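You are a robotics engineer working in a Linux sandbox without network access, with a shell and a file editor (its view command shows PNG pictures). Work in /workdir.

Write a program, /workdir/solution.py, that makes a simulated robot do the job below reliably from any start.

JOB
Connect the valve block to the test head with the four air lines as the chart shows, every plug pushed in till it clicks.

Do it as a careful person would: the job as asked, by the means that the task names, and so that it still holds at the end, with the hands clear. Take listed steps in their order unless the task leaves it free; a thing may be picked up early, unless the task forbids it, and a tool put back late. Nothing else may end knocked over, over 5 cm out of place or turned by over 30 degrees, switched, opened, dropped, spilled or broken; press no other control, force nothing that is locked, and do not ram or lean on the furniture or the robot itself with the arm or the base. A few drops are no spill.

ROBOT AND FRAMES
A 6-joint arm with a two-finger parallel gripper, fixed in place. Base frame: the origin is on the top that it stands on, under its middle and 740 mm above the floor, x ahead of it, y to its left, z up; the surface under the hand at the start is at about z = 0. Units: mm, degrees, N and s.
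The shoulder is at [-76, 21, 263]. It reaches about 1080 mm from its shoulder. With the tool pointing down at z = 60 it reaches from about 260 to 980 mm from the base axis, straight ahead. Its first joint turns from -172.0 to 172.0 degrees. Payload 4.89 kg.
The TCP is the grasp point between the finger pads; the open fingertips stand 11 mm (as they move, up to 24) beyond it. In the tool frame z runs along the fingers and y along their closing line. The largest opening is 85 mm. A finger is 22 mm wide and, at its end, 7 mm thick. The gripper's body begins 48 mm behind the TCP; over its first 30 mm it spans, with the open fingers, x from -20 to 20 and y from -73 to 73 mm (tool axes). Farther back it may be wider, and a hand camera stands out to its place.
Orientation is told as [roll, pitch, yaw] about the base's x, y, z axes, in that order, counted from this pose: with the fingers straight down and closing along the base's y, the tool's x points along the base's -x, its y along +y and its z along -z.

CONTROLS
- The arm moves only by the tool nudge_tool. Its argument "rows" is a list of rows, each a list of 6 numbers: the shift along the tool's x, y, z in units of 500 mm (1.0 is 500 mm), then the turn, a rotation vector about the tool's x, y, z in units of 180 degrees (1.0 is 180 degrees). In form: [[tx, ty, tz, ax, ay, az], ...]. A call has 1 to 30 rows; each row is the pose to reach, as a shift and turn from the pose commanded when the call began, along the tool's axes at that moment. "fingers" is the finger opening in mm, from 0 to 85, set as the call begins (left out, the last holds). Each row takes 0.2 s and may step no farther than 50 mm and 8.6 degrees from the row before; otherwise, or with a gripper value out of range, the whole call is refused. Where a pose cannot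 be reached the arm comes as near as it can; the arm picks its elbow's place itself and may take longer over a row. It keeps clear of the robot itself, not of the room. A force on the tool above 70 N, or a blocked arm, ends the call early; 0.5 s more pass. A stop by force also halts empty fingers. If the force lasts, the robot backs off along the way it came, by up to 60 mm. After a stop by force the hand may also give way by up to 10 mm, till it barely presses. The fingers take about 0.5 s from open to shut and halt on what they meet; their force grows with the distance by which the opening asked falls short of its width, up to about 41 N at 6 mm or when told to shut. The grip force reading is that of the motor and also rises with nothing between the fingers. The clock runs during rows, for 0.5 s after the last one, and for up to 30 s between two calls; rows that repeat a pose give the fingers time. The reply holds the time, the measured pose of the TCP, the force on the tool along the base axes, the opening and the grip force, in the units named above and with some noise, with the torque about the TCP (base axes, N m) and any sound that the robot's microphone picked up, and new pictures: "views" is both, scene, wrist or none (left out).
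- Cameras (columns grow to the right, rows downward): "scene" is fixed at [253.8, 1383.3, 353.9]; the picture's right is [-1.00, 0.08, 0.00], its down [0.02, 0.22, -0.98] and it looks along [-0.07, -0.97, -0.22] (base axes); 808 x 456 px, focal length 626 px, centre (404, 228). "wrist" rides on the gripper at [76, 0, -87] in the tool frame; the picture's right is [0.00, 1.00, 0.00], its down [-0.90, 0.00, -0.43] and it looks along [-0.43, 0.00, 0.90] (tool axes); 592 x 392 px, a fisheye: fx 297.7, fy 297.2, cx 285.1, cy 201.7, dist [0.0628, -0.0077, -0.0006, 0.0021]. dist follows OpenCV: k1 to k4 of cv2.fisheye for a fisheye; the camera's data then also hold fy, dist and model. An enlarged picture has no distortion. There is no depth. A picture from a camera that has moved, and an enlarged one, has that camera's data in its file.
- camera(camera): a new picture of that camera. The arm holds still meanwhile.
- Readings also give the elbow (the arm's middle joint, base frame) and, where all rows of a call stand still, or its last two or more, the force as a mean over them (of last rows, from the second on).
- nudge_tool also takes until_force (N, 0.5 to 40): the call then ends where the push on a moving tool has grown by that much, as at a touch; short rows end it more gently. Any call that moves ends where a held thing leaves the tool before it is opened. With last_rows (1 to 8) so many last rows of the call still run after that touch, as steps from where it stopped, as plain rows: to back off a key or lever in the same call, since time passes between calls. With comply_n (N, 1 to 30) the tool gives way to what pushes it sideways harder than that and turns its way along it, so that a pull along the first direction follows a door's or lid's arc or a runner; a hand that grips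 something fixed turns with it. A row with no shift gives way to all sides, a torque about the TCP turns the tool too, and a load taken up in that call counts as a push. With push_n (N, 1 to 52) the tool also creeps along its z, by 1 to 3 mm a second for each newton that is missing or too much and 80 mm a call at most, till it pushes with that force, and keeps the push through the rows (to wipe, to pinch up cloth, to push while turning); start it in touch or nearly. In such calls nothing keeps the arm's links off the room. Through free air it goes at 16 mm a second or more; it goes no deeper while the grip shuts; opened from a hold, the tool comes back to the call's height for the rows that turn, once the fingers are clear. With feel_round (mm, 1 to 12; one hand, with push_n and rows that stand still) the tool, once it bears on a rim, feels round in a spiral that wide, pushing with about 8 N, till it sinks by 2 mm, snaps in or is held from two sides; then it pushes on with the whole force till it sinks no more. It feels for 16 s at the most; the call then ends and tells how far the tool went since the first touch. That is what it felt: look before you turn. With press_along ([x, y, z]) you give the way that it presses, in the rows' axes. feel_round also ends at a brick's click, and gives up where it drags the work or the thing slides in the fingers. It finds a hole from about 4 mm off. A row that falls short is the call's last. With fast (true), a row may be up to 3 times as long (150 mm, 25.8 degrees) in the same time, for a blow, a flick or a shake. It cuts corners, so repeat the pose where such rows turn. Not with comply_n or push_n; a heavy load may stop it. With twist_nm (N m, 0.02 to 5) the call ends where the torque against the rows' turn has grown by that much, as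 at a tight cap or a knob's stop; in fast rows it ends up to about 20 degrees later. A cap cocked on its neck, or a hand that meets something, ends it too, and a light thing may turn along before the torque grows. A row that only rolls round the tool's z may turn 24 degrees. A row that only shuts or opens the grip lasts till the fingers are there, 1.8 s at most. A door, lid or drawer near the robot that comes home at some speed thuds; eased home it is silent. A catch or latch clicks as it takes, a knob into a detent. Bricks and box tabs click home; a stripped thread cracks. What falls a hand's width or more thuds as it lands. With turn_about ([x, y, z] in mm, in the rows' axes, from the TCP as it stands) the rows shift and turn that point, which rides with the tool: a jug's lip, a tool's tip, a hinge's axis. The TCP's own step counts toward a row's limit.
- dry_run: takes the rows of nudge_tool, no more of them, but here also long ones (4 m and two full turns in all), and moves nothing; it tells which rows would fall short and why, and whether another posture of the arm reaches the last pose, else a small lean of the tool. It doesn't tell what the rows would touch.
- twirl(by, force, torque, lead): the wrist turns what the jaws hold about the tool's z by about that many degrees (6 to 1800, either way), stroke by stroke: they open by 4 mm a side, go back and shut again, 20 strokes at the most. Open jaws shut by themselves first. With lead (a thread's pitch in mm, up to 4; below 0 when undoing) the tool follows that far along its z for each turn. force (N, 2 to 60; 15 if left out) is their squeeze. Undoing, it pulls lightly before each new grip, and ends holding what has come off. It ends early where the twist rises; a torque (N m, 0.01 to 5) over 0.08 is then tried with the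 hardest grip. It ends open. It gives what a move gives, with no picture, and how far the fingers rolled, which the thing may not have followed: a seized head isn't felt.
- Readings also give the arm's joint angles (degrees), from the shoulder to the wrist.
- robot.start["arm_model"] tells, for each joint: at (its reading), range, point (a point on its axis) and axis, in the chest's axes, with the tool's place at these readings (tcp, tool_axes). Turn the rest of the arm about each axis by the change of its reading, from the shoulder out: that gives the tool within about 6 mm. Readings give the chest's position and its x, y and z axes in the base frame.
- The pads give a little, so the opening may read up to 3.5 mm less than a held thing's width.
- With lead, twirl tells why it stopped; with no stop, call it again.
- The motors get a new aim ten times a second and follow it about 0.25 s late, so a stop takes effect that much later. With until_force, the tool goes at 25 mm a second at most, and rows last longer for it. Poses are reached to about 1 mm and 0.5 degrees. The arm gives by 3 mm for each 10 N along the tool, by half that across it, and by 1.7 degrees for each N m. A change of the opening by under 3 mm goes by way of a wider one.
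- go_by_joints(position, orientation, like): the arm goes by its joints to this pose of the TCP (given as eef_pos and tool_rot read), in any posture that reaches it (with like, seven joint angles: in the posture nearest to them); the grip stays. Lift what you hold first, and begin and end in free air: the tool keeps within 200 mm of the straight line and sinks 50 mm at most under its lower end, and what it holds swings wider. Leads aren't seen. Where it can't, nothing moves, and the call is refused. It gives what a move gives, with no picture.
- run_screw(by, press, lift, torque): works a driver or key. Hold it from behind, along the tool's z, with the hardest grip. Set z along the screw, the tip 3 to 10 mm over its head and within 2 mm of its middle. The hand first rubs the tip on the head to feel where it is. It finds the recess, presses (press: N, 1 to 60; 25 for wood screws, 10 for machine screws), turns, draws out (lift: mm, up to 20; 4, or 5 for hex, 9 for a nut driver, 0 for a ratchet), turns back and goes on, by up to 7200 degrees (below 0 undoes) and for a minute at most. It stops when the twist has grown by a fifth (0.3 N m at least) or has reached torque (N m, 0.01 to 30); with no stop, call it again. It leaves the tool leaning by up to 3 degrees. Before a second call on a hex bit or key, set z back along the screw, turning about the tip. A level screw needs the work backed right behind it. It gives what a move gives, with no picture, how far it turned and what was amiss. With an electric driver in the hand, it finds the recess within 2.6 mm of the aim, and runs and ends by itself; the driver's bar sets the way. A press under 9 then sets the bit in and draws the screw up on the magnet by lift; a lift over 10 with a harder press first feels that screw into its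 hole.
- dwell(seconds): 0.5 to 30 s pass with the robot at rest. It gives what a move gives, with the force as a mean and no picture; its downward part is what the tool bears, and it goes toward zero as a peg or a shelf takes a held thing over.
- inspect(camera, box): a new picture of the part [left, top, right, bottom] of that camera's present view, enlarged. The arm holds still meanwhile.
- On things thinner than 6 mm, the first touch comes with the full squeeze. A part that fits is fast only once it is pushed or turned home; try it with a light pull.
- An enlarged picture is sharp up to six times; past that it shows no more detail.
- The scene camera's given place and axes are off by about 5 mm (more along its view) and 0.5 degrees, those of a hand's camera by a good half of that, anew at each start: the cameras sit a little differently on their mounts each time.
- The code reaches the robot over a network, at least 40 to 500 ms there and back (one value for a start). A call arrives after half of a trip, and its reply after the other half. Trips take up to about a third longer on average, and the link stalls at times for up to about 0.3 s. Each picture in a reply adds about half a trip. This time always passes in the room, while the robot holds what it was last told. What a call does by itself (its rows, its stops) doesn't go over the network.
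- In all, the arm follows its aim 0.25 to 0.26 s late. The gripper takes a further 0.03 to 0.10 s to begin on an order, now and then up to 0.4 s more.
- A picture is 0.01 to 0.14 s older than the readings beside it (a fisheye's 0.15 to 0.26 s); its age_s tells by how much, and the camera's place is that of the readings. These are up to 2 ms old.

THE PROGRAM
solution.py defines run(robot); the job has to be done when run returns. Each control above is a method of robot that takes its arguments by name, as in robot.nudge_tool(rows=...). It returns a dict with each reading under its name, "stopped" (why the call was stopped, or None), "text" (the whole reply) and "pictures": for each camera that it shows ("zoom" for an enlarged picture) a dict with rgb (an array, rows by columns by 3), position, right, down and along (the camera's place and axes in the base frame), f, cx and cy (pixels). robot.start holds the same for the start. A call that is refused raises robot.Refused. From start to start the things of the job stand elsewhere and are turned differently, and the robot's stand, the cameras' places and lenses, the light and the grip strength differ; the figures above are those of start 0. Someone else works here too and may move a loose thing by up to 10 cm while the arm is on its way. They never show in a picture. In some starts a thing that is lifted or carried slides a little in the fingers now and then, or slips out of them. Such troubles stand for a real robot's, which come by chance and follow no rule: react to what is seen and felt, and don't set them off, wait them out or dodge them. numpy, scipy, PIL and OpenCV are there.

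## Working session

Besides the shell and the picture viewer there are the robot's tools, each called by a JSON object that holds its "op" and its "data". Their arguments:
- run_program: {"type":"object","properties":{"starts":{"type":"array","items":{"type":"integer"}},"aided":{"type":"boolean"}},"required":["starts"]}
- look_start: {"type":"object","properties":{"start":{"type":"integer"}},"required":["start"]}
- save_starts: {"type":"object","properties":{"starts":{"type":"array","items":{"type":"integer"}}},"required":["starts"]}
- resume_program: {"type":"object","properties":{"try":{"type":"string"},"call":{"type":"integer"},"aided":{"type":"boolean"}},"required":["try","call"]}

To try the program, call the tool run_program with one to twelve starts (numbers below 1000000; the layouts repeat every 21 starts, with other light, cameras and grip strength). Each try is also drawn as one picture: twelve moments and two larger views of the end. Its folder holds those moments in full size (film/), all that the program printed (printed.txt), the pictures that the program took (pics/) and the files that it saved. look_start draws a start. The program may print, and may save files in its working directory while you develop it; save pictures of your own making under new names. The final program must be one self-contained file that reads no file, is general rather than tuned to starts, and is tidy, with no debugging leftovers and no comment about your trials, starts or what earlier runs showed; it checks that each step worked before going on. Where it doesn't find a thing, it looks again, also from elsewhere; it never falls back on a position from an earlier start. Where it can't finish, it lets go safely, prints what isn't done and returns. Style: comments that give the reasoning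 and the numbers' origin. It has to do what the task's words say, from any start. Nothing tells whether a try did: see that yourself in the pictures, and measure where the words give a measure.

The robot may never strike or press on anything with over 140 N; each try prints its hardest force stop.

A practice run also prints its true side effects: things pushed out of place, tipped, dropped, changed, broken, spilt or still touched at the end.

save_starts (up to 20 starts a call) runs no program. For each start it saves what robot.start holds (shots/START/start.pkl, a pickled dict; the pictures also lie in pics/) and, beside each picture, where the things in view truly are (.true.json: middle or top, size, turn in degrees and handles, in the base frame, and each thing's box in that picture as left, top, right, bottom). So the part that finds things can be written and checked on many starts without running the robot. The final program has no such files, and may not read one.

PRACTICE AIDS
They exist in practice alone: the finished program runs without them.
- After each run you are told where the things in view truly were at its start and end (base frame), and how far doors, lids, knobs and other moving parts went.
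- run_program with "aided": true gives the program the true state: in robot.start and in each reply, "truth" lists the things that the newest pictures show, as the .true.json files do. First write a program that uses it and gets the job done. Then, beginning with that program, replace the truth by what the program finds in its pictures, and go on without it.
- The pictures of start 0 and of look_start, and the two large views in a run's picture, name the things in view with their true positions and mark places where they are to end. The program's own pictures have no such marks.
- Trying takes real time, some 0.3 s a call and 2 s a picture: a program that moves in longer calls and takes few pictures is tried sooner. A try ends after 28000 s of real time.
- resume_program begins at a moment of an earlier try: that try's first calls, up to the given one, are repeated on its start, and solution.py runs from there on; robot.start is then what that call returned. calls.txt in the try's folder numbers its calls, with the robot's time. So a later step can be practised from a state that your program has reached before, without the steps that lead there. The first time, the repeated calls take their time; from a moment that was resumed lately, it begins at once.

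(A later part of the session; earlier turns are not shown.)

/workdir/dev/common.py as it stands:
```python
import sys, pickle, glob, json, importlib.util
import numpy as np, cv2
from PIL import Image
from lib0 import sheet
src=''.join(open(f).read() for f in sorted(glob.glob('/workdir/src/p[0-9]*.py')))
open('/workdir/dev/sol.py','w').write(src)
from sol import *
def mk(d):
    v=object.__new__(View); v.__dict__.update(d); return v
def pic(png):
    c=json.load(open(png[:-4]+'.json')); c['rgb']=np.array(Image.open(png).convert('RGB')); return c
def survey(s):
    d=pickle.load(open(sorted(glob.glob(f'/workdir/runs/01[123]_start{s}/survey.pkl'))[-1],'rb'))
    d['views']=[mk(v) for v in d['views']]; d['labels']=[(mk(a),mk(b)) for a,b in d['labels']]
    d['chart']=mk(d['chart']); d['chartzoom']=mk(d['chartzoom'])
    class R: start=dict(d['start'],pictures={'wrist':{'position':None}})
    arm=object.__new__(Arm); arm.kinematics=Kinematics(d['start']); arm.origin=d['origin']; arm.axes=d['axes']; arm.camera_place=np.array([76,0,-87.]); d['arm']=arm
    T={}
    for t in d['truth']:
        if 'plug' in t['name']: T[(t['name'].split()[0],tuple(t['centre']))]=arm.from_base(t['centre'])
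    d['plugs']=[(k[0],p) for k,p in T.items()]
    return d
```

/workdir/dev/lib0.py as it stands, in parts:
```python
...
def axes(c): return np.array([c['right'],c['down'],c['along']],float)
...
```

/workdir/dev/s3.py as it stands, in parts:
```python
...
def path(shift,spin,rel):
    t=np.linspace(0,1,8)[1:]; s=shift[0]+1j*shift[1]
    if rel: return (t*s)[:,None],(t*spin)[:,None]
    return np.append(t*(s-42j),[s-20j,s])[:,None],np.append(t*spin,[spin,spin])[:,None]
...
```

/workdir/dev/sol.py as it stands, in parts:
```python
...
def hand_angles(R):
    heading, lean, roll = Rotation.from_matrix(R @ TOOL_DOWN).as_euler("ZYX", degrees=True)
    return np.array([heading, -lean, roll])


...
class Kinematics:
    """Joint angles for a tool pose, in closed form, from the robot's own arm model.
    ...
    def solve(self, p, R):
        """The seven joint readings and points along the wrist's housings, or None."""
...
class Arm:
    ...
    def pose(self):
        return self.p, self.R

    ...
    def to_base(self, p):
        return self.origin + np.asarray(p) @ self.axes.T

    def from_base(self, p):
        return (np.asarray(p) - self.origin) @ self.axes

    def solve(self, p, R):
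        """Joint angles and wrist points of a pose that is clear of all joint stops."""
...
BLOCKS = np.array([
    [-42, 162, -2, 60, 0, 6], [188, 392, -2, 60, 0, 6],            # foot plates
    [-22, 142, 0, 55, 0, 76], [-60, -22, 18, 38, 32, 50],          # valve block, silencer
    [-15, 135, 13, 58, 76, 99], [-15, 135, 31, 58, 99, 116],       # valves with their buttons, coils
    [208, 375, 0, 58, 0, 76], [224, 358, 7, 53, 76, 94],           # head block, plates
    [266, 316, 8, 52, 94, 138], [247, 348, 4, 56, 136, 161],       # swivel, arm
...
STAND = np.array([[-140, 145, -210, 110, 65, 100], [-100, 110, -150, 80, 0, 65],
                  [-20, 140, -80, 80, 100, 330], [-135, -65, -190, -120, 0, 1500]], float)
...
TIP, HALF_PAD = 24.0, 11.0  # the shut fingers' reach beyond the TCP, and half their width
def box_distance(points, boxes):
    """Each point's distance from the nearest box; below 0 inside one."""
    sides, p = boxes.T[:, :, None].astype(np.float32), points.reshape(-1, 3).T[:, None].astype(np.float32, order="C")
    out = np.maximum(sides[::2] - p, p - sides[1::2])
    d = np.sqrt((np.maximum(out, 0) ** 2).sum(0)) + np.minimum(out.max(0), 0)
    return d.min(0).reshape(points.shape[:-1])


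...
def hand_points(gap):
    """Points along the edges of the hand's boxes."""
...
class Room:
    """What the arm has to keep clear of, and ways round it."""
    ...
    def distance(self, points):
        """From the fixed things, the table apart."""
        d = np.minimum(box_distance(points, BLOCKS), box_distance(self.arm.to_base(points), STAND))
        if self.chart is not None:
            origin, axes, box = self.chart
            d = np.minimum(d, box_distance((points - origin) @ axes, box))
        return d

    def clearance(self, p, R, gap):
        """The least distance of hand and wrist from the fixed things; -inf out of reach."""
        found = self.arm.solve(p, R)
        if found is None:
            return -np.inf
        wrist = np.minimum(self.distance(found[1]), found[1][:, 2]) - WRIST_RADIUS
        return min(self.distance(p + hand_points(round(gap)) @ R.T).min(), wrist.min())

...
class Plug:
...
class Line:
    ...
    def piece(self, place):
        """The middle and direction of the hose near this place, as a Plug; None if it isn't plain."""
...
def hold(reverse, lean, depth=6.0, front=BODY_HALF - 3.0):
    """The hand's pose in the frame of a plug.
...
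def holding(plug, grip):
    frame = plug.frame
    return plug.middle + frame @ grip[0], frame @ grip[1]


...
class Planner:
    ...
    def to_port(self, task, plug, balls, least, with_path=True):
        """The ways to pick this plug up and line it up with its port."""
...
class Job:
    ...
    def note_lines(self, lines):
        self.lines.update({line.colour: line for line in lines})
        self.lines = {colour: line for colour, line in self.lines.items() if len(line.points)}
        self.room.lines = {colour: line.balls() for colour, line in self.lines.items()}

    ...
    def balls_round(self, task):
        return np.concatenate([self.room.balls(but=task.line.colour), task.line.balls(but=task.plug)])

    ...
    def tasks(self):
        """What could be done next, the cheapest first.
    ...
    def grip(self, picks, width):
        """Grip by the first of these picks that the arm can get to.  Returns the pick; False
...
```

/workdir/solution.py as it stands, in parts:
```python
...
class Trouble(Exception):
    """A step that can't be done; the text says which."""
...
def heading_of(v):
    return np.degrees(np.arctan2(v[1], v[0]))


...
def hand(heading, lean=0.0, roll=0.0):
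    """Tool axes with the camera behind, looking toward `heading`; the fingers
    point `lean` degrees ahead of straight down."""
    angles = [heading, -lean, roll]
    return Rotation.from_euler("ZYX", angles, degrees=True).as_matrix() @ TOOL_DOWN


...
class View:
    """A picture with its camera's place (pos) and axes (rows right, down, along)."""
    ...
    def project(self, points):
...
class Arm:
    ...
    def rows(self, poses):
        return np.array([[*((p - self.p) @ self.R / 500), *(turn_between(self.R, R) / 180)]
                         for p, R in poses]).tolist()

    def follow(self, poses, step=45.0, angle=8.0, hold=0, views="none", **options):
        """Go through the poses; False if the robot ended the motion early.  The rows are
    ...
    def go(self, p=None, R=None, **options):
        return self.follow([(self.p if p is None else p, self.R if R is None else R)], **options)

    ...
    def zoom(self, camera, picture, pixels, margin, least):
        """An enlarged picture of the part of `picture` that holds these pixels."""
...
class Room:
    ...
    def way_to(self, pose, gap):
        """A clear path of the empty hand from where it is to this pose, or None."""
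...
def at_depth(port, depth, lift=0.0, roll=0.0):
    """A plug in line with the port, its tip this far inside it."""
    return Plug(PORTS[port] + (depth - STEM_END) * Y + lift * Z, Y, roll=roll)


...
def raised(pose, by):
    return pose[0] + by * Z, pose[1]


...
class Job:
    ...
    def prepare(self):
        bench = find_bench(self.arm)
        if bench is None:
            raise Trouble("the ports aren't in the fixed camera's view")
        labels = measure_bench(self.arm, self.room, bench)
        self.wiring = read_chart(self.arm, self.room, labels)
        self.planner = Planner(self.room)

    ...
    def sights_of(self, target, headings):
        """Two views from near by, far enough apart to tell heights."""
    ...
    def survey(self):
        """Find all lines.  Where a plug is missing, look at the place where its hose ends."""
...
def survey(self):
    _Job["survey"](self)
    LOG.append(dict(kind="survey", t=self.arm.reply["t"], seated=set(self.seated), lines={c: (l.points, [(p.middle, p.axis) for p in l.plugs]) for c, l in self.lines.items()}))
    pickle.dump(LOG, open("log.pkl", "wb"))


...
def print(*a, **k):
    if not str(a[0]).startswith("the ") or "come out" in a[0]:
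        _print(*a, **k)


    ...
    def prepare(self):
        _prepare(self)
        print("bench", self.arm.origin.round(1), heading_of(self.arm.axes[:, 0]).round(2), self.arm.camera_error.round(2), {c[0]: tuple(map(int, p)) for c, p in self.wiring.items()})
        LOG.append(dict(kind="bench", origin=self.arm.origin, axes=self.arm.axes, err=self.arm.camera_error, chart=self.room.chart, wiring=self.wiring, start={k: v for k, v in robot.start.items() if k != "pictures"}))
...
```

{"op": "run_program", "data": {"starts": [21,25,32,33]}}

```text
start 21: the program ran to its end; ended at 660 s after 396 calls; force stops 0; side effects: none; picture: runs/025_start21/film.png
truly, at the start (base frame, mm): blue air line middle [126.0, 400.0, 5.0]; blue air plug middle [255.0, 645.0, 7.0], turned -26.0 degrees; blue air plug middle [-25.0, 169.0, 7.0], turned 141.0 degrees; yellow air line middle [90.0, 532.0, 4.0]; yellow air plug middle [292.0, 720.0, 7.0], turned -39.0 degrees; yellow air plug middle [-113.0, 344.0, 7.0], turned 131.0 degrees; green air line middle [178.0, 479.0, 9.0]; green air plug middle [337.0, 705.0, 8.0], turned -33.0 degrees; green air plug middle [-9.0, 277.0, 7.0], turned 134.0 degrees; red air line middle [186.0, 495.0, 5.0]; red air plug middle [432.0, 621.0, 7.0], turned 114.0 degrees; red air plug middle [-47.0, 347.0, 7.0], turned -53.0 degrees; air line chart middle [590.0, 486.0, 133.0], turned -108.0 degrees
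truly, at the end (base frame, mm): blue air line middle [62.0, 435.0, 21.0]; blue air plug middle [268.0, 474.0, 40.0], turned -130.0 degrees; blue air plug middle [49.0, 255.0, 40.0], turned -135.0 degrees; yellow air line middle [55.0, 449.0, 24.0]; yellow air plug middle [239.0, 446.0, 40.0], turned -23.0 degrees; yellow air plug middle [105.0, 311.0, 40.0], turned 46.0 degrees; green air line middle [38.0, 427.0, 24.0]; green air plug middle [212.0, 418.0, 40.0], turned -136.0 degrees; green air plug middle [20.0, 228.0, 40.0], turned -135.0 degrees; red air line middle [35.0, 439.0, 22.0]; red air plug middle [183.0, 390.0, 40.0], turned 43.0 degrees; red air plug middle [77.0, 284.0, 40.0], turned 44.0 degrees
bench [275.8 466.9   0. ] -135.1 [-0.91 -0.43  3.24 -0.33  0.42 -0.25] {'r': (3, 5), 'g': (2, 7), 'y': (1, 4), 'b': (0, 6)}
     lean -18 room 12.0 slip [-0.0, 0.0] [0.1 13.9 0.1 F9 snap]
  t35 connect yellow 4 (359 -187 7) -2 -> True
     by (-215 -160 4) w 14.0 shift (0 0) -30 lift 35 score 36 True
  t92 tow yellow 1 (-215 -160 4) seen -> True
     lean 18 room 12.0 slip [0.0, 0.0] [0.3 10.3 0.6 F-3] [0.2 11.9 0.4 F11 snap]
  t126 connect yellow 1 (-208 -168 7) 168 -> True
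     lean -18 room 12.0 slip [0.0, 0.0] [0.2 14.3 0.0 F9 snap]
  t175 connect red 5 (310 -143 7) -9 -> True
     lean 18 room 12.0 slip [-0.0, -0.0] [0.3 10.5 0.4 F-4] [-0.1 12.2 0.1 F9 snap]
  t225 connect red 3 (-185 -10 7) 161 -> True
     lean -30 room 7.0 slip [-0.0, 0.0] [0.0 11.2 -0.0 F-3] [0.0 13.0 0.0 F9 snap]
  t271 connect green 7 (369 -63 7) 37 -> True
     lean 18 room 12.0 slip [0.0, -0.0] [0.3 8.8 -1.2 F1] [0.3 12.9 -1.0 F13 snap]
  t321 connect green 2 (-121 -171 7) 174 -> True
     lean 18 room 12.0 slip [-0.0, 0.0] [0.3 13.3 -0.0 F10 snap]
  t366 connect blue 0 (-15 -237 7) -167 -> True
     by (192 -123 9) w 7.0 shift (-320 0) 0 lift 35 score 1 False
     at (143 -81 99)     grip -> None 0 []
  t409 tow blue 6 (442 21 7) seen -> None
     by (190 -123 9) w 7.0 shift (-320 0) 0 lift 35 score 1 False
     at (140 -83 97)     grip -> None 0 []
     by (130 -136 4) w 7.0 shift (-125 0) -60 lift 35 score 0 False
     t 458 heard None stop stopped in row 4: the arm was blocked (forearm on something  F (-1 -1 -1) at (137 -138 30) gap 15.2
     t 460 heard None stop stopped in row 1: the arm was blocked (forearm on something  F (-0 0 -0) at (138 -137 30) gap 3.4
     gap 3.4 for 7.0
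     at (153 -139 70)     grip -> False 1 [(-22, np.float64(-0.9), 15.0)]
  t433 tow blue 6 (442 21 7) seen -> False
  t481 tow blue 6 (446 23 3) seen -> None
     by (192 -123 9) w 7.0 shift (-301 109) -60 lift 35 score 8 False
     at (144 -83 99)     grip -> None 0 []
  t494 tow blue 6 (442 21 7) seen -> None
     by (312 -59 7) w 7.0 shift (-14 -79) -60 lift 35 score 34 True
  t518 tow blue 6 (442 21 7) seen -> True
     by (317 -132 35) w 7.0 shift (8 -44) -60 lift 35 score 39 True
  t562 tow blue 6 (334 -24 12) seen -> True
     lean -30 room 12.0 slip [0.0, -0.0] [0.0 9.9 0.1 F-0] [0.0 14.1 0.4 F13 snap]
  t605 connect blue 6 (432 -127 7) 30 -> True
all four lines are connected as the chart shows

start 25: the program ran to its end; ended at 674 s after 355 calls; force stops 3, the hardest at 78 N; side effects: none; picture: runs/025_start25/film.png
truly, at the start (base frame, mm): blue air line middle [610.0, 316.0, 6.0]; blue air plug middle [880.0, 376.0, 7.0], turned -80.0 degrees; blue air plug middle [337.0, 272.0, 8.0], turned -157.0 degrees; yellow air line middle [415.0, 360.0, 4.0]; yellow air plug middle [689.0, 369.0, 7.0], turned 77.0 degrees; yellow air plug middle [139.0, 368.0, 7.0], turned 86.0 degrees; green air line middle [488.0, 220.0, 4.0]; green air plug middle [763.0, 198.0, 7.0], turned 76.0 degrees; green air plug middle [212.0, 243.0, 7.0], turned 82.0 degrees; red air line middle [569.0, 364.0, 5.0]; red air plug middle [838.0, 304.0, 7.0], turned 73.0 degrees; red air plug middle [295.0, 399.0, 7.0], turned -97.0 degrees
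truly, at the end (base frame, mm): blue air line middle [519.0, 317.0, 24.0]; blue air plug middle [675.0, 196.0, 40.0], turned 157.0 degrees; blue air plug middle [365.0, 196.0, 40.0], turned -176.0 degrees; yellow air line middle [509.0, 328.0, 24.0]; yellow air plug middle [635.0, 196.0, 40.0], turned -8.0 degrees; yellow air plug middle [445.0, 196.0, 40.0], turned 7.0 degrees; green air line middle [467.0, 328.0, 21.0]; green air plug middle [595.0, 196.0, 40.0], turned -180.0 degrees; green air plug middle [325.0, 197.0, 40.0], turned 107.0 degrees; red air line middle [477.0, 334.0, 24.0]; red air plug middle [555.0, 196.0, 40.0], turned -1.0 degrees; red air plug middle [405.0, 196.0, 40.0], turned 1.0 degrees
bench [674.7 184.6   0. ] 179.98 [ 0.25  4.55  2.38 -0.06  0.16  0.1 ] {'r': (3, 5), 'g': (2, 7), 'y': (1, 4), 'b': (0, 6)}
     t 59 heard None stop stopped in row 4: the force on the tool changed by as much a F (-0 0 1) at (369 -216 26) gap 22.0
     lean -18 room 2.1 slip [-0.0, 0.0] [-0.6 13.4 0.2 F10 snap]
  t41 connect red 5 (378 -214 7) -8 -> True
     by (-13 -183 7) w 14.0 shift (-14 79) 0 lift 35 score 36 True
  t132 tow yellow 1 (-13 -183 7) seen -> True
     lean 18 room 5.3 slip [0.0, 0.0] [-0.8 -1.8 0.7 F-0] [-0.2 12.4 -0.6 F12 snap]
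  t174 connect red 3 (-183 -130 7) -173 -> True
     lean -30 room 4.5 slip [-0.0, 0.0] [-0.3 10.9 -0.3 F-4] [-0.4 11.4 -0.2 F9] [-0.3 11.6 -0.2 F5] [-0.3 11.6 -0.3 F-0] [-0.0 8.8 -0.2 F0] [-0.2 8.8 -0.3 F0] [-0.2 10.4 0.1 F0 snap]
  t229 connect blue 6 (380 -75 7) 32 -> True
     lean 18 room 12.0 slip [0.0, -0.0] [-0.1 8.5 -0.2 F-0] [-0.2 12.5 -0.3 F9 snap]
  t293 connect blue 0 (-140 -197 7) -180 -> True
     lean 18 room 12.0 slip [-0.0, 0.0] [-0.5 -1.8 -0.3 F-0] [-0.2 12.6 0.2 F1 snap]
  t345 connect yellow 1 (6 -219 7) -164 -> True
     lean -18 room 12.0 slip [0.0, 0.0] [-0.2 12.4 -1.2 F9 snap]
  t393 connect yellow 4 (442 -206 7) 13 -> True
     t 472 heard None stop stopped in row 4: the force on the tool changed by as much a F (0 -0 0) at (447 -57 25) gap 26.1
     t 477 heard None stop stopped in row 6: the force on the tool passed its limit at  F (1 -1 -0) at (449 -57 87) gap 14.3
     t 480 heard None stop stopped in row 1: the force on the tool passed its limit at  F (2 1 -2) at (451 -60 89) gap 19.9
  t454 connect green 7 (462 -57 7) -5 -> False
     t 482 heard None stop stopped in row 2: the force on the tool passed its limit at  F (0 1 -0) at (457 -67 85) gap 61.3
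     lean -30 room 12.0 slip [0.0, -0.0] [-0.5 1.0 1.3 F1] [-1.0 -0.1 -3.6 F2] [-0.1 -1.9 2.7 F-0] [0.3 -0.4 3.9 F2] [0.0 -0.1 -4.1 F2] [-0.1 -0.1 3.9 F1] [3.1 -1.7 1.0 F-0] [1.8 -0.1 0.1 F1] [-0.6 10.9 0.2 F-7] [-0.7 11.5 0.1 F9 snap]
  t494 connect green 7 (470 -61 7) -6 -> True
     by (-76 6 7) w 14.0 shift (-14 -79) 0 lift 35 score 36 True
  t584 tow green 2 (-76 6 7) seen -> True
     lean 18 room 12.0 slip [0.0, 0.0] [0.0 8.2 0.2 F2] [-0.1 12.3 0.3 F15 snap]
  t622 connect green 2 (-91 -79 7) 156 -> True
all four lines are connected as the chart shows

start 32: the program ran to its end; ended at 907 s after 2037 calls; force stops 0; side effects: none; picture: runs/025_start32/film.png
truly, at the start (base frame, mm): blue air line middle [472.0, 315.0, 4.0]; blue air plug middle [748.0, 307.0, 7.0], turned 85.0 degrees; blue air plug middle [195.0, 322.0, 7.0], turned 87.0 degrees; yellow air line middle [345.0, 449.0, 4.0]; yellow air plug middle [622.0, 448.0, 7.0], turned -82.0 degrees; yellow air plug middle [69.0, 449.0, 7.0], turned 88.0 degrees; green air line middle [449.0, 263.0, 4.0]; green air plug middle [724.0, 239.0, 7.0], turned 77.0 degrees; green air plug middle [173.0, 287.0, 7.0], turned 82.0 degrees; red air line middle [454.0, 421.0, 4.0]; red air plug middle [730.0, 426.0, 7.0], turned 88.0 degrees; red air plug middle [177.0, 417.0, 7.0], turned -88.0 degrees; air line chart middle [790.0, -5.0, 133.0], turned -147.0 degrees
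truly, at the end (base frame, mm): blue air line middle [407.0, 368.0, 18.0]; blue air plug middle [574.0, 247.0, 40.0], turned -176.0 degrees; blue air plug middle [265.0, 246.0, 40.0], turned 171.0 degrees; yellow air line middle [408.0, 378.0, 21.0]; yellow air plug middle [535.0, 246.0, 40.0], turned -63.0 degrees; yellow air plug middle [345.0, 246.0, 40.0], turned 2.0 degrees; green air line middle [363.0, 376.0, 19.0]; green air plug middle [495.0, 246.0, 40.0], turned 26.0 degrees; green air plug middle [225.0, 246.0, 40.0], turned 172.0 degrees; red air line middle [369.0, 386.0, 23.0]; red air plug middle [455.0, 246.0, 40.0], turned -157.0 degrees; red air plug middle [305.0, 246.0, 40.0], turned 1.0 degrees
bench [575.  235.6   0. ] -179.81 [ 2.46 -1.34 -2.32 -0.06 -0.06  0.06] {'r': (3, 5), 'g': (2, 7), 'y': (1, 4), 'b': (0, 6)}
     lean 18 room 3.3 slip [-0.0, 0.0] [-0.7 -1.5 1.2 F-0] [0.3 13.4 0.5 F9 snap]
  t31 connect yellow 1 (-46 -212 7) 180 -> True
     close look failed yellow (481 -220 3) t 70
     close look failed yellow (431 -220 4) t 70
     close look failed yellow (391 -220 4) t 70
  t70 tow yellow 4 (481 -220 3) seen -> None
     lean -18 room 11.3 slip [0.0, -0.0] [-0.3 8.1 0.6 F0] [-0.1 12.3 0.1 F14 snap]
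  t70 connect red 5 (396 -182 7) 0 -> True
     lean -18 room 12.0 slip [0.0, -0.0] [-0.1 12.7 -0.1 F1 snap]
  t526 connect yellow 4 (452 -226 11) 5 -> True
     lean 18 room 12.0 slip [0.0, 0.0] [0.1 10.4 -0.0 F-4] [-0.1 13.1 -0.2 F9 snap]
  t575 connect red 3 (-177 -189 8) 178 -> True
     lean -30 room 8.4 slip [-0.0, 0.0] [-0.2 10.7 -0.1 F-5] [0.2 12.4 0.0 F9 snap]
  t621 connect blue 6 (377 -86 7) -2 -> True
     t 683 heard None stop stopped in row 4: the force on the tool changed by as much a F (-0 -1 1) at (-135 -70 26) gap 25.4
     lean 18 room 12.0 slip [-0.0, 0.0] [0.3 11.0 0.2 F-4] [-0.0 12.5 0.1 F9 snap]
  t670 connect blue 0 (-143 -67 7) 161 -> True
     close look failed green (399 -51 7) t 769
     by (184 -40 4) w 7.0 shift (-34 -29) -30 lift 39 score 26 True
     at (210 -53 103)     grip -> None 0 []
     by (-50 -11 4) w 7.0 shift (301 -109) 0 lift 39 score 6 False
     at (-109 92 99)     grip -> None 0 []
  t711 tow green 7 (399 -51 7) seen -> None
     lean 18 room 12.0 slip [0.0, 0.0] [-0.2 13.2 0.5 F10 snap]
  t815 connect green 2 (-148 -3 7) 176 -> True
     lean -30 room 12.0 slip [0.0, -0.0] [-0.1 9.2 -0.1 F-1] [-0.0 12.2 -0.2 F12 snap]
  t854 connect green 7 (461 -39 7) 36 -> True
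all four lines are connected as the chart shows

start 33: the program ran to its end; ended at 442 s after 322 calls; force stops 0; side effects: none; picture: runs/025_start33/film.png
truly, at the start (base frame, mm): blue air line middle [533.0, 379.0, 7.0]; blue air plug middle [794.0, 454.0, 7.0], turned 115.0 degrees; blue air plug middle [261.0, 342.0, 7.0], turned -84.0 degrees; yellow air line middle [502.0, 342.0, 5.0]; yellow air plug middle [776.0, 361.0, 7.0], turned -93.0 degrees; yellow air plug middle [246.0, 257.0, 7.0], turned 133.0 degrees; green air line middle [375.0, 307.0, 4.0]; green air plug middle [652.0, 304.0, 7.0], turned 80.0 degrees; green air plug middle [99.0, 311.0, 7.0], turned 87.0 degrees; red air line middle [436.0, 382.0, 7.0]; red air plug middle [711.0, 374.0, 7.0], turned -93.0 degrees; red air plug middle [162.0, 416.0, 7.0], turned 81.0 degrees
truly, at the end (base frame, mm): blue air line middle [404.0, 368.0, 23.0]; blue air plug middle [575.0, 246.0, 40.0], turned -178.0 degrees; blue air plug middle [265.0, 247.0, 40.0], turned 3.0 degrees; yellow air line middle [411.0, 379.0, 25.0]; yellow air plug middle [535.0, 246.0, 40.0], turned 178.0 degrees; yellow air plug middle [345.0, 246.0, 40.0], turned 0.0 degrees; green air line middle [369.0, 376.0, 20.0]; green air plug middle [495.0, 246.0, 40.0], turned 179.0 degrees; green air plug middle [225.0, 246.0, 40.0], turned 5.0 degrees; red air line middle [385.0, 385.0, 22.0]; red air plug middle [455.0, 246.0, 40.0], turned 177.0 degrees; red air plug middle [305.0, 246.0, 40.0], turned -179.0 degrees
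bench [574.9 235.2   0. ] 179.88 [-0.84 -2.23  0.6  -0.32  0.08  0.06] {'r': (3, 5), 'g': (2, 7), 'y': (1, 4), 'b': (0, 6)}
     lean -30 room 2.1 slip [0.0, -0.0] [-0.5 12.9 -0.2 F9 snap]
  t30 connect blue 6 (313 -107 7) 5 -> True
     lean 18 room 12.0 slip [-0.0, 0.0] [-0.0 11.9 -0.0 F0 snap]
  t84 connect blue 0 (-149 -193 7) -176 -> True
     lean 18 room 12.0 slip [2.1, 0.5] [-0.0 11.7 0.3 F-2] [-0.0 12.4 0.2 F9] [-0.1 12.6 0.2 F7] [-0.1 12.6 0.2 F-0] [-0.3 10.0 0.8 F-1] [-0.2 9.9 0.7 F0] [-0.0 11.9 0.7 F15 snap]
  t124 connect red 3 (-38 -186 7) 179 -> True
     lean -18 room 12.0 slip [0.0, -0.0] [-0.1 14.5 -0.2 F9 snap]
  t173 connect red 5 (534 -187 7) -2 -> True
     by (165 -113 4) w 7.0 shift (0 0) -60 lift 35 score 23 True
  t222 tow yellow 4 (328 -22 7) seen -> True
     lean -18 room 12.0 slip [0.0, 0.0] [-0.1 11.7 -0.1 F-3] [-0.3 12.1 -0.2 F9] [-0.2 12.2 -0.2 F6] [-0.1 12.2 -0.2 F0] [0.7 9.4 0.5 F-0] [0.2 9.4 0.4 F0] [-0.0 11.1 0.0 F1 snap]
  t266 connect yellow 4 (315 -245 7) -44 -> True
     lean 18 room 12.0 slip [0.0, -0.0] [-0.0 11.7 0.1 F1 snap]
  t320 connect yellow 1 (-169 -118 7) 156 -> True
     lean -30 room 12.0 slip [-0.0, 0.0] [-0.2 14.6 -0.4 F9 snap]
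  t358 connect green 7 (474 -75 7) 1 -> True
     lean 18 room 12.0 slip [-0.0, 0.0] [-0.2 9.4 0.4 F-4] [0.0 12.5 0.2 F12 snap]
  t403 connect green 2 (-90 -49 7) 159 -> True
all four lines are connected as the chart shows
```

```bash
cd /workdir; python dev/show.py 025_start21 025_start25 025_start32 025_start33; ls runs/025_start25 runs/025_start25/pics | head -80; awk '$2>455 && $2<490' runs/025_start25/calls.txt | tr '\n' ';'; echo;  awk '$2>450 && $2<464' runs/025_start21/calls.txt | tr '\n' ';'
```

```text
runs/025_start25:
calls.txt
film
film.png
log.pkl
pics
printed.txt
solution.py

runs/025_start25/pics:
000_scene.json
000_scene.png
000_wrist.json
000_wrist.png
001_zoom.json
001_zoom.png
003_wrist.json
003_wrist.png
005_zoom.json
005_zoom.png
007_wrist.json
007_wrist.png
009_wrist.json
009_wrist.png
011_zoom.json
011_zoom.png
013_wrist.json
013_wrist.png
015_wrist.json
015_wrist.png
017_zoom.json
017_zoom.png
019_wrist.json
019_wrist.png
022_wrist.json
022_wrist.png
023_zoom.json
023_zoom.png
026_wrist.json
026_wrist.png
028_wrist.json
028_wrist.png
031_wrist.json
031_wrist.png
034_wrist.json
034_wrist.png
036_wrist.json
036_wrist.png
048_wrist.json
048_wrist.png
049_zoom.json
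049_zoom.png
064_wrist.json
064_wrist.png
073_wrist.json
073_wrist.png
076_wrist.json
076_wrist.png
079_wrist.json
079_wrist.png
088_wrist.json
088_wrist.png
091_wrist.json
091_wrist.png
097_wrist.json
097_wrist.png
100_wrist.json
100_wrist.png
102_wrist.json
102_wrist.png
115_wrist.json
115_wrist.png
118_wrist.json
118_wrist.png
120_wrist.json
120_wrist.png
123_wrist.json
123_wrist.png
125_wrist.json
125_wrist.png
240 456.8 s dry_run;241 460.8 s nudge_tool;242 461.8 s dry_run;243 464.4 s nudge_tool;244 465.8 s dry_run;245 466.4 s dry_run;246 468.7 s nudge_tool;247 470.0 s nudge_tool;248 472.2 s nudge_tool;249 473.4 s nudge_tool;250 475.2 s nudge_tool;251 477.2 s nudge_tool;252 479.0 s nudge_tool;253 480.3 s nudge_tool;254 480.8 s dry_run;255 482.2 s nudge_tool;256 484.0 s nudge_tool;257 485.1 s dry_run;258 489.5 s nudge_tool;
265 450.3 s dry_run;266 452.0 s nudge_tool;267 453.2 s dry_run;268 453.5 s dry_run;269 454.7 s nudge_tool;270 455.7 s nudge_tool;271 457.5 s nudge_tool;272 458.5 s nudge_tool;273 459.5 s nudge_tool;274 461.1 s nudge_tool;275 462.0 s nudge_tool;276 462.4 s dry_run;277 462.8 s dry_run;278 463.2 s dry_run;279 463.6 s dry_run;
```

View /workdir/dev/a.png

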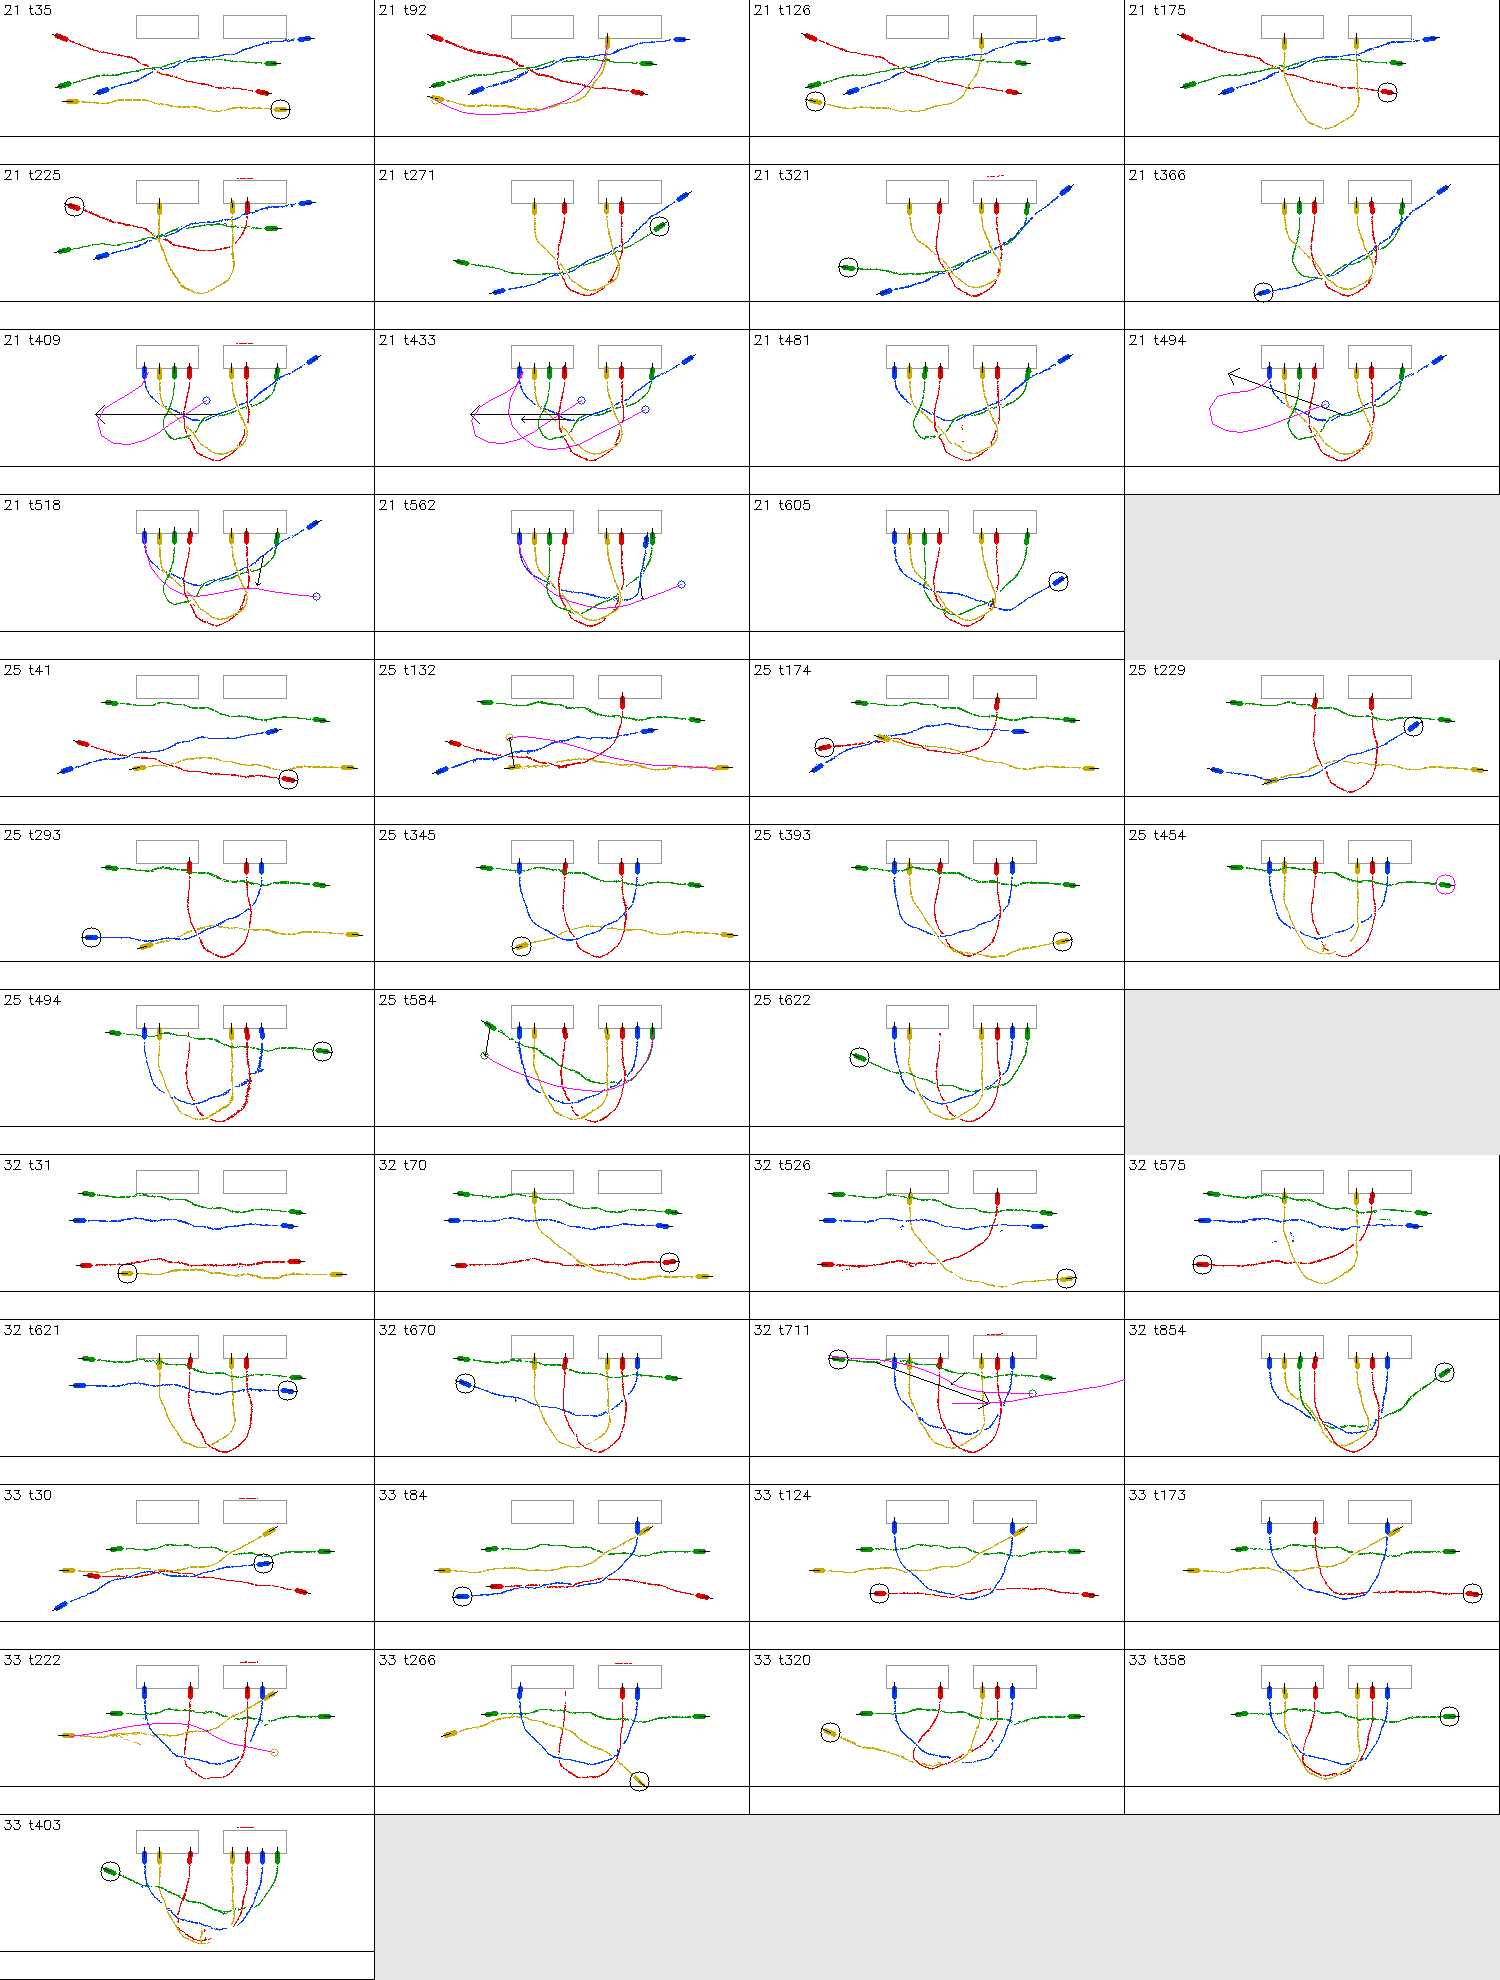

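```bash
cd /workdir; cat > dev/u1.py <<'E'
from common import *
def load(run):
    log=pickle.load(open(f'runs/{run}/log.pkl','rb')); b=log[0]
    arm=object.__new__(Arm); arm.kinematics=Kinematics(b['start']); arm.origin=b['origin']; arm.axes=b['axes']; arm.camera_error=b['err']
    arm.mount=object.__new__(View); arm.mount.pos=np.array([76,0,-87.])
    room=Room(arm); room.chart=b['chart']; room.margin=15
    return log,arm,room
def mkline(c,d):
    l=object.__new__(Line); l.colour=c; l.points=d[0]; l.plugs=[Plug(m,a) for m,a in d[1]]; return l
def job_at(run,t):
    log,arm,room=load(run); e=min([e for e in log if e['kind']=='survey'],key=lambda e:abs(e['t']-t))
    job=object.__new__(Job); job.arm=arm; job.room=room; job.seated=set(e['seated']); job.wiring=log[0]['wiring']
    job.idle=0; job.efforts=[0]*8; job.misses=[0]*8; job.lines={}; job.planner=Planner(room); job.note_lines([mkline(c,d) for c,d in e['lines'].items()]); return job
if __name__=='__main__':
    np.set_printoptions(precision=0,suppress=True,linewidth=170)
    job=job_at('025_start21',433); arm,room=job.arm,job.room
    print('shoulder',arm.from_base(arm.kinematics.shoulder), vars(arm.kinematics))
    T=job.tasks()[0]; th=T.line.piece(np.array([130,-136,4.])); print(th)
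    for rev in (False,True):
      for lean in (22,-22):
        p,R=holding(th,hold(rev,lean,3,HALF_PAD+8*np.sin(np.radians(lean)))); f=arm.solve(p,R)
        print(rev,lean,p,hand_angles(R),None if f is None else (f[0],f[1],room.distance(f[1])), room.clearance(p,R,15))
    job=job_at('025_start25',454); arm,room=job.arm,job.room
    print('shoulder',arm.from_base(arm.kinematics.shoulder))
    T=[t for t in job.tasks() if t.port==7][0]
    for pk in job.planner.to_port(T,T.plug,job.balls_round(T),-1):
        print(hand_angles(pk.grip[1]),pk.pose[0])
        for p,R in [pk.pose]+pk.path[:5]:
            q,pts=arm.solve(p,R); hp=p+hand_points(14)@R.T
            print('  ',p,hand_angles(R),q,round(room.clearance(p,R,14)),box_distance(hp,BLOCKS).min().round(),box_distance(arm.to_base(hp),STAND).min().round(),arm.to_base(pts[0]),arm.to_base(p+R@[76,0,-100]))
E
python dev/u1.py; python -c "
import pickle;l=pickle.load(open('/workdir/runs/025_start25/log.pkl','rb'));print(l[0]['start']['arm_model']); print(l[0]['start']['text'][:600])"; cat dev/r3.py | head -40
```

```text
shoulder [483. 178. 263.] {'shoulder': array([ 60.,  -0., 263.]), 'upper': np.float64(425.0749431892322), 'fore': np.float64(391.9816918543562), 'tool': np.float64(241.99720000000005), 'offset': np.float64(133.984514348136), 'link': np.float64(99.99604560148802), 'limits': array([[-170.,  170.],
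       [ -95.,  112.],
       [   0.,    0.],
       [   2.,  164.],
       [ -66.,  273.],
       [-170.,  170.],
       [-175.,  175.]])}
Plug(middle=array([ 129., -135.,    4.]), axis=array([ 1., -0.,  0.]), misfit=0.0, views=0, roll=0.0)
False 22 [ 124. -134.   27.] [-12.  22.  -0.] (array([  64.,   32.,    0.,  118.,  131.,   79., -151.]), array([[  35., -116.,  251.],
       [ 125.,  -85.,  284.],
       [ 103.,  -22.,  284.],
       [  81.,   42.,  284.],
       [ 138.,   61.,  386.]]), array([199., 195., 176., 168., 250.], dtype=float32)) 60.529457
False -22 [ 136. -137.   27.] [-12. -22.   0.] (array([  79.,   35.,    0.,  136.,  187.,  106., -136.]), array([[ 224., -156.,  251.],
       [ 304., -102.,  224.],
       [ 267.,  -46.,  224.],
       [ 230.,    9.,  224.],
       [ 245.,   19.,  340.]]), array([185., 123.,  80.,  65., 167.], dtype=float32)) 13.419792175292969
True 22 [ 124. -134.   27.] [168. -22.   0.] (array([ 64.,  32.,   0., 118., 131.,  79.,  29.]), array([[  35., -116.,  251.],
       [ 125.,  -85.,  284.],
       [ 103.,  -22.,  284.],
       [  81.,   42.,  284.],
       [ 138.,   61.,  386.]]), array([199., 195., 176., 168., 250.], dtype=float32)) 60.529457
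True -22 [ 136. -137.   27.] [168.  22.   0.] (array([ 79.,  35.,   0., 136., 187., 106.,  44.]), array([[ 224., -156.,  251.],
       [ 304., -102.,  224.],
       [ 267.,  -46.,  224.],
       [ 230.,    9.,  224.],
       [ 245.,   19.,  340.]]), array([185., 123.,  80.,  65., 167.], dtype=float32)) 13.419792175292969
shoulder [615. 185. 263.]
[180. -42.   0.] [448. -56.  26.]
   [448. -56.  26.] [175. -42.   0.] [ 15.  26.   0. 137. 123.  77.  15.] 3 3.0 114.0 [388. 225. 206.] [237. 240. 151.]
   [448. -56.  94.] [175. -42.   0.] [ 15.  13.   0. 136. 109.  77.  15.] -7 -7.0 121.0 [388. 225. 274.] [237. 240. 219.]
   [441. -58.  94.] [-178.  -42.    0.] [ 18.  15.   0. 133. 107.  79.  12.] 2 2.0 133.0 [396. 248. 274.] [244. 243. 219.]
   [434. -60.  94.] [-171.  -42.    0.] [ 21.  17.   0. 130. 106.  82.   8.] 8 8.0 139.0 [401. 271. 274.] [251. 246. 219.]
   [427. -62.  94.] [-163.  -42.    0.] [ 23.  19.   0. 127. 104.  86.   5.] 14 14.0 143.0 [403. 293. 274.] [258. 249. 219.]
   [419. -63.  94.] [-156.  -42.    0.] [ 26.  20.   0. 125. 103.  89.   1.] 21 21.0 149.0 [403. 314. 274.] [265. 252. 219.]
{'at': [27.74, 7.55, 0.0, 105.04, 112.59, 90.0, 27.74], 'range': [[-170.0, 170.0], [-95.0, 112.0], [0.0, 0.0], [2.0, 164.0], [-66.0, 273.0], [-170.0, 170.0], [-175.0, 175.0]], 'point': [[60.0, 0.0, 0.0], [-4.2, 122.1, 0.0], [-4.2, 122.1, 0.0], [106.1, 32.2, 421.4], [426.5, 200.6, 270.8], [367.4, 313.0, 270.8], [455.9, 359.6, 170.8]], 'axis': [[0.0, 0.0, 1.0], [-0.4655, 0.8851, 0.0], [0.0, 0.0, 0.0], [-0.4655, 0.8851, 0.0], [0.4655, -0.8851, 0.0], [-0.8851, -0.4655, -0.0001], [0.0, 0.0001, -1.0]], 'slides': [False, False, False, False, False, False, False], 'tcp': [455.9, 359.6, 28.8], 'tool_axes': [[-1.0, 0.0, 0.0], [0.0, 1.0, 0.0001], [0.0, 0.0001, -1.0]]}
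t: 0.0
eef_pos: [455.9, 359.6, 291.7]
tool_rot: [0.0, 0.0, 0.0]
ft_force: [0.2, 0.4, 0.0]
torque: [0.04, 0.02, 0.02]
finger_gap: 85.3
grasp_force: 0.0
joint angles: [27.7, 7.5, 0.0, 105.0, 112.6, 90.0, 27.7]
elbow: [103.9, 32.6, 685.4]
chest position: [0.1, 0.0, 263.0]
chest axes: [[1.0, 0.0, 0.0], [0.0, 1.0, 0.0], [0.0, 0.0, 1.0]]
from r2 import *
ims=[]; keep=[]
for s,o,S,T,room in cases():
    keep.append((s,o['colour'],o['off'],o['guess'],S,T))
    if o['off']==180 and s in (11,16) and len(ims)<24:
        P=fit_plug(S,o['colour'],*o['guess'])
        x=S[0]; u=x.view.project(P.middle)
        im=cv2.getRectSubPix(x.view.rgb,(80,80),tuple(map(float,u))); ims.append(cv2.resize(im,(240,240),interpolation=cv2.INTER_CUBIC))
        im=cv2.getRectSubPix((255*x.cover[o['colour']]).astype(np.uint8),(80,80),tuple(map(float,u))); ims.append(np.dstack([cv2.resize(im,(240,240),interpolation=cv2.INTER_CUBIC)]*3))
sheet(ims,'dev/a.png',6)
```

View /workdir/runs/025_start25/film.png

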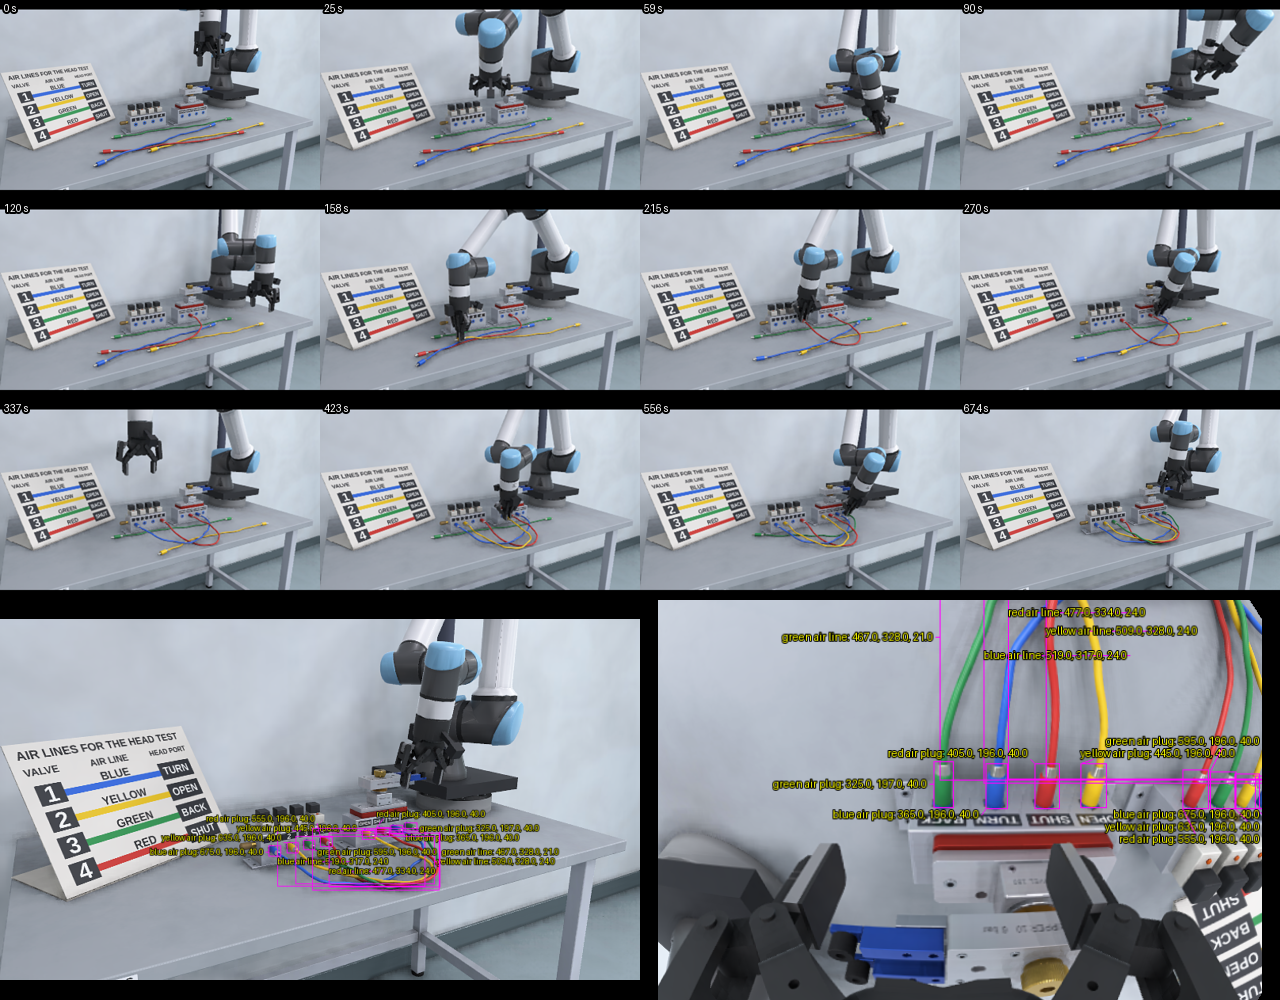

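```bash
cd /workdir; cat > dev/x_t3.py <<'E'


def run(robot):
    job = Job(robot); job.prepare(); arm, room = job.arm, job.room
    np.set_printoptions(precision=0, suppress=True, linewidth=170)
    dry = robot.dry_run
    seen = {}
    def allows(poses):
        picks = np.unique(np.linspace(0, len(poses) - 1, 30).round().astype(int))
        text = dry(rows=arm.rows([poses[k] for k in picks]))["text"]
        ok = "would fall short" not in text
        if not ok and len(seen) < 10:
            seen[len(seen)] = 1
            print("REFUSED", arm.joints, "->", poses[-1][0], hand_angles(poses[-1][1]), len(picks), text[:420])
            import re
            k = int(re.search(r"\d+", text).group()) - 1
            for j in (k - 1, k, len(picks) - 1):
                if 0 <= j < len(picks): print("    ", j + 1, arm.solve(*poses[picks[j]])[0])
        elif not ok:
            seen[len(seen)] = 1
            if len(seen) > 30: raise Trouble("enough")
        return ok
    arm.robot_allows = allows
    if abs(heading_of(arm.axes[:, 0]) + 135) < 5:
        p, R = np.array([136., -137, 27]), hand(-12, -22)
        print(arm.follow(room.way_to(raised((p, R), 50), 15), fingers=15), arm.joints)
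        for h in (30, 20, 15, 10, 6, 3, 0):
            arm.go(p + h * Z, R)
            print(h, arm.p, arm.joints, arm.stopped)
            if arm.stopped: break
        print(arm.reply["text"])
        pic = robot.camera(camera="scene")["pictures"]["scene"]
        z = arm.zoom("scene", pic, View(pic).project(arm.to_base(np.array([[250, 0, 200.]]))), 0, 200)
        cv2.imwrite("z.png", z["rgb"][..., ::-1])
        arm.go(p + 80 * Z, R)
        return
    arm.follow(room.way_to(holding(at_depth(1, -30, 35), hold(False, 18)), 26))
    job.survey()
    try:
        for h in (0, 180):
            print("look", h, len(job.sights_of(np.array([481., -220, 3]), (h, h + 40, h - 40))), len(seen))
    except Trouble as t:
        print(t)
E
cat src/p*.py dev/x_t3.py > solution.py
```

```text
(no output)
```

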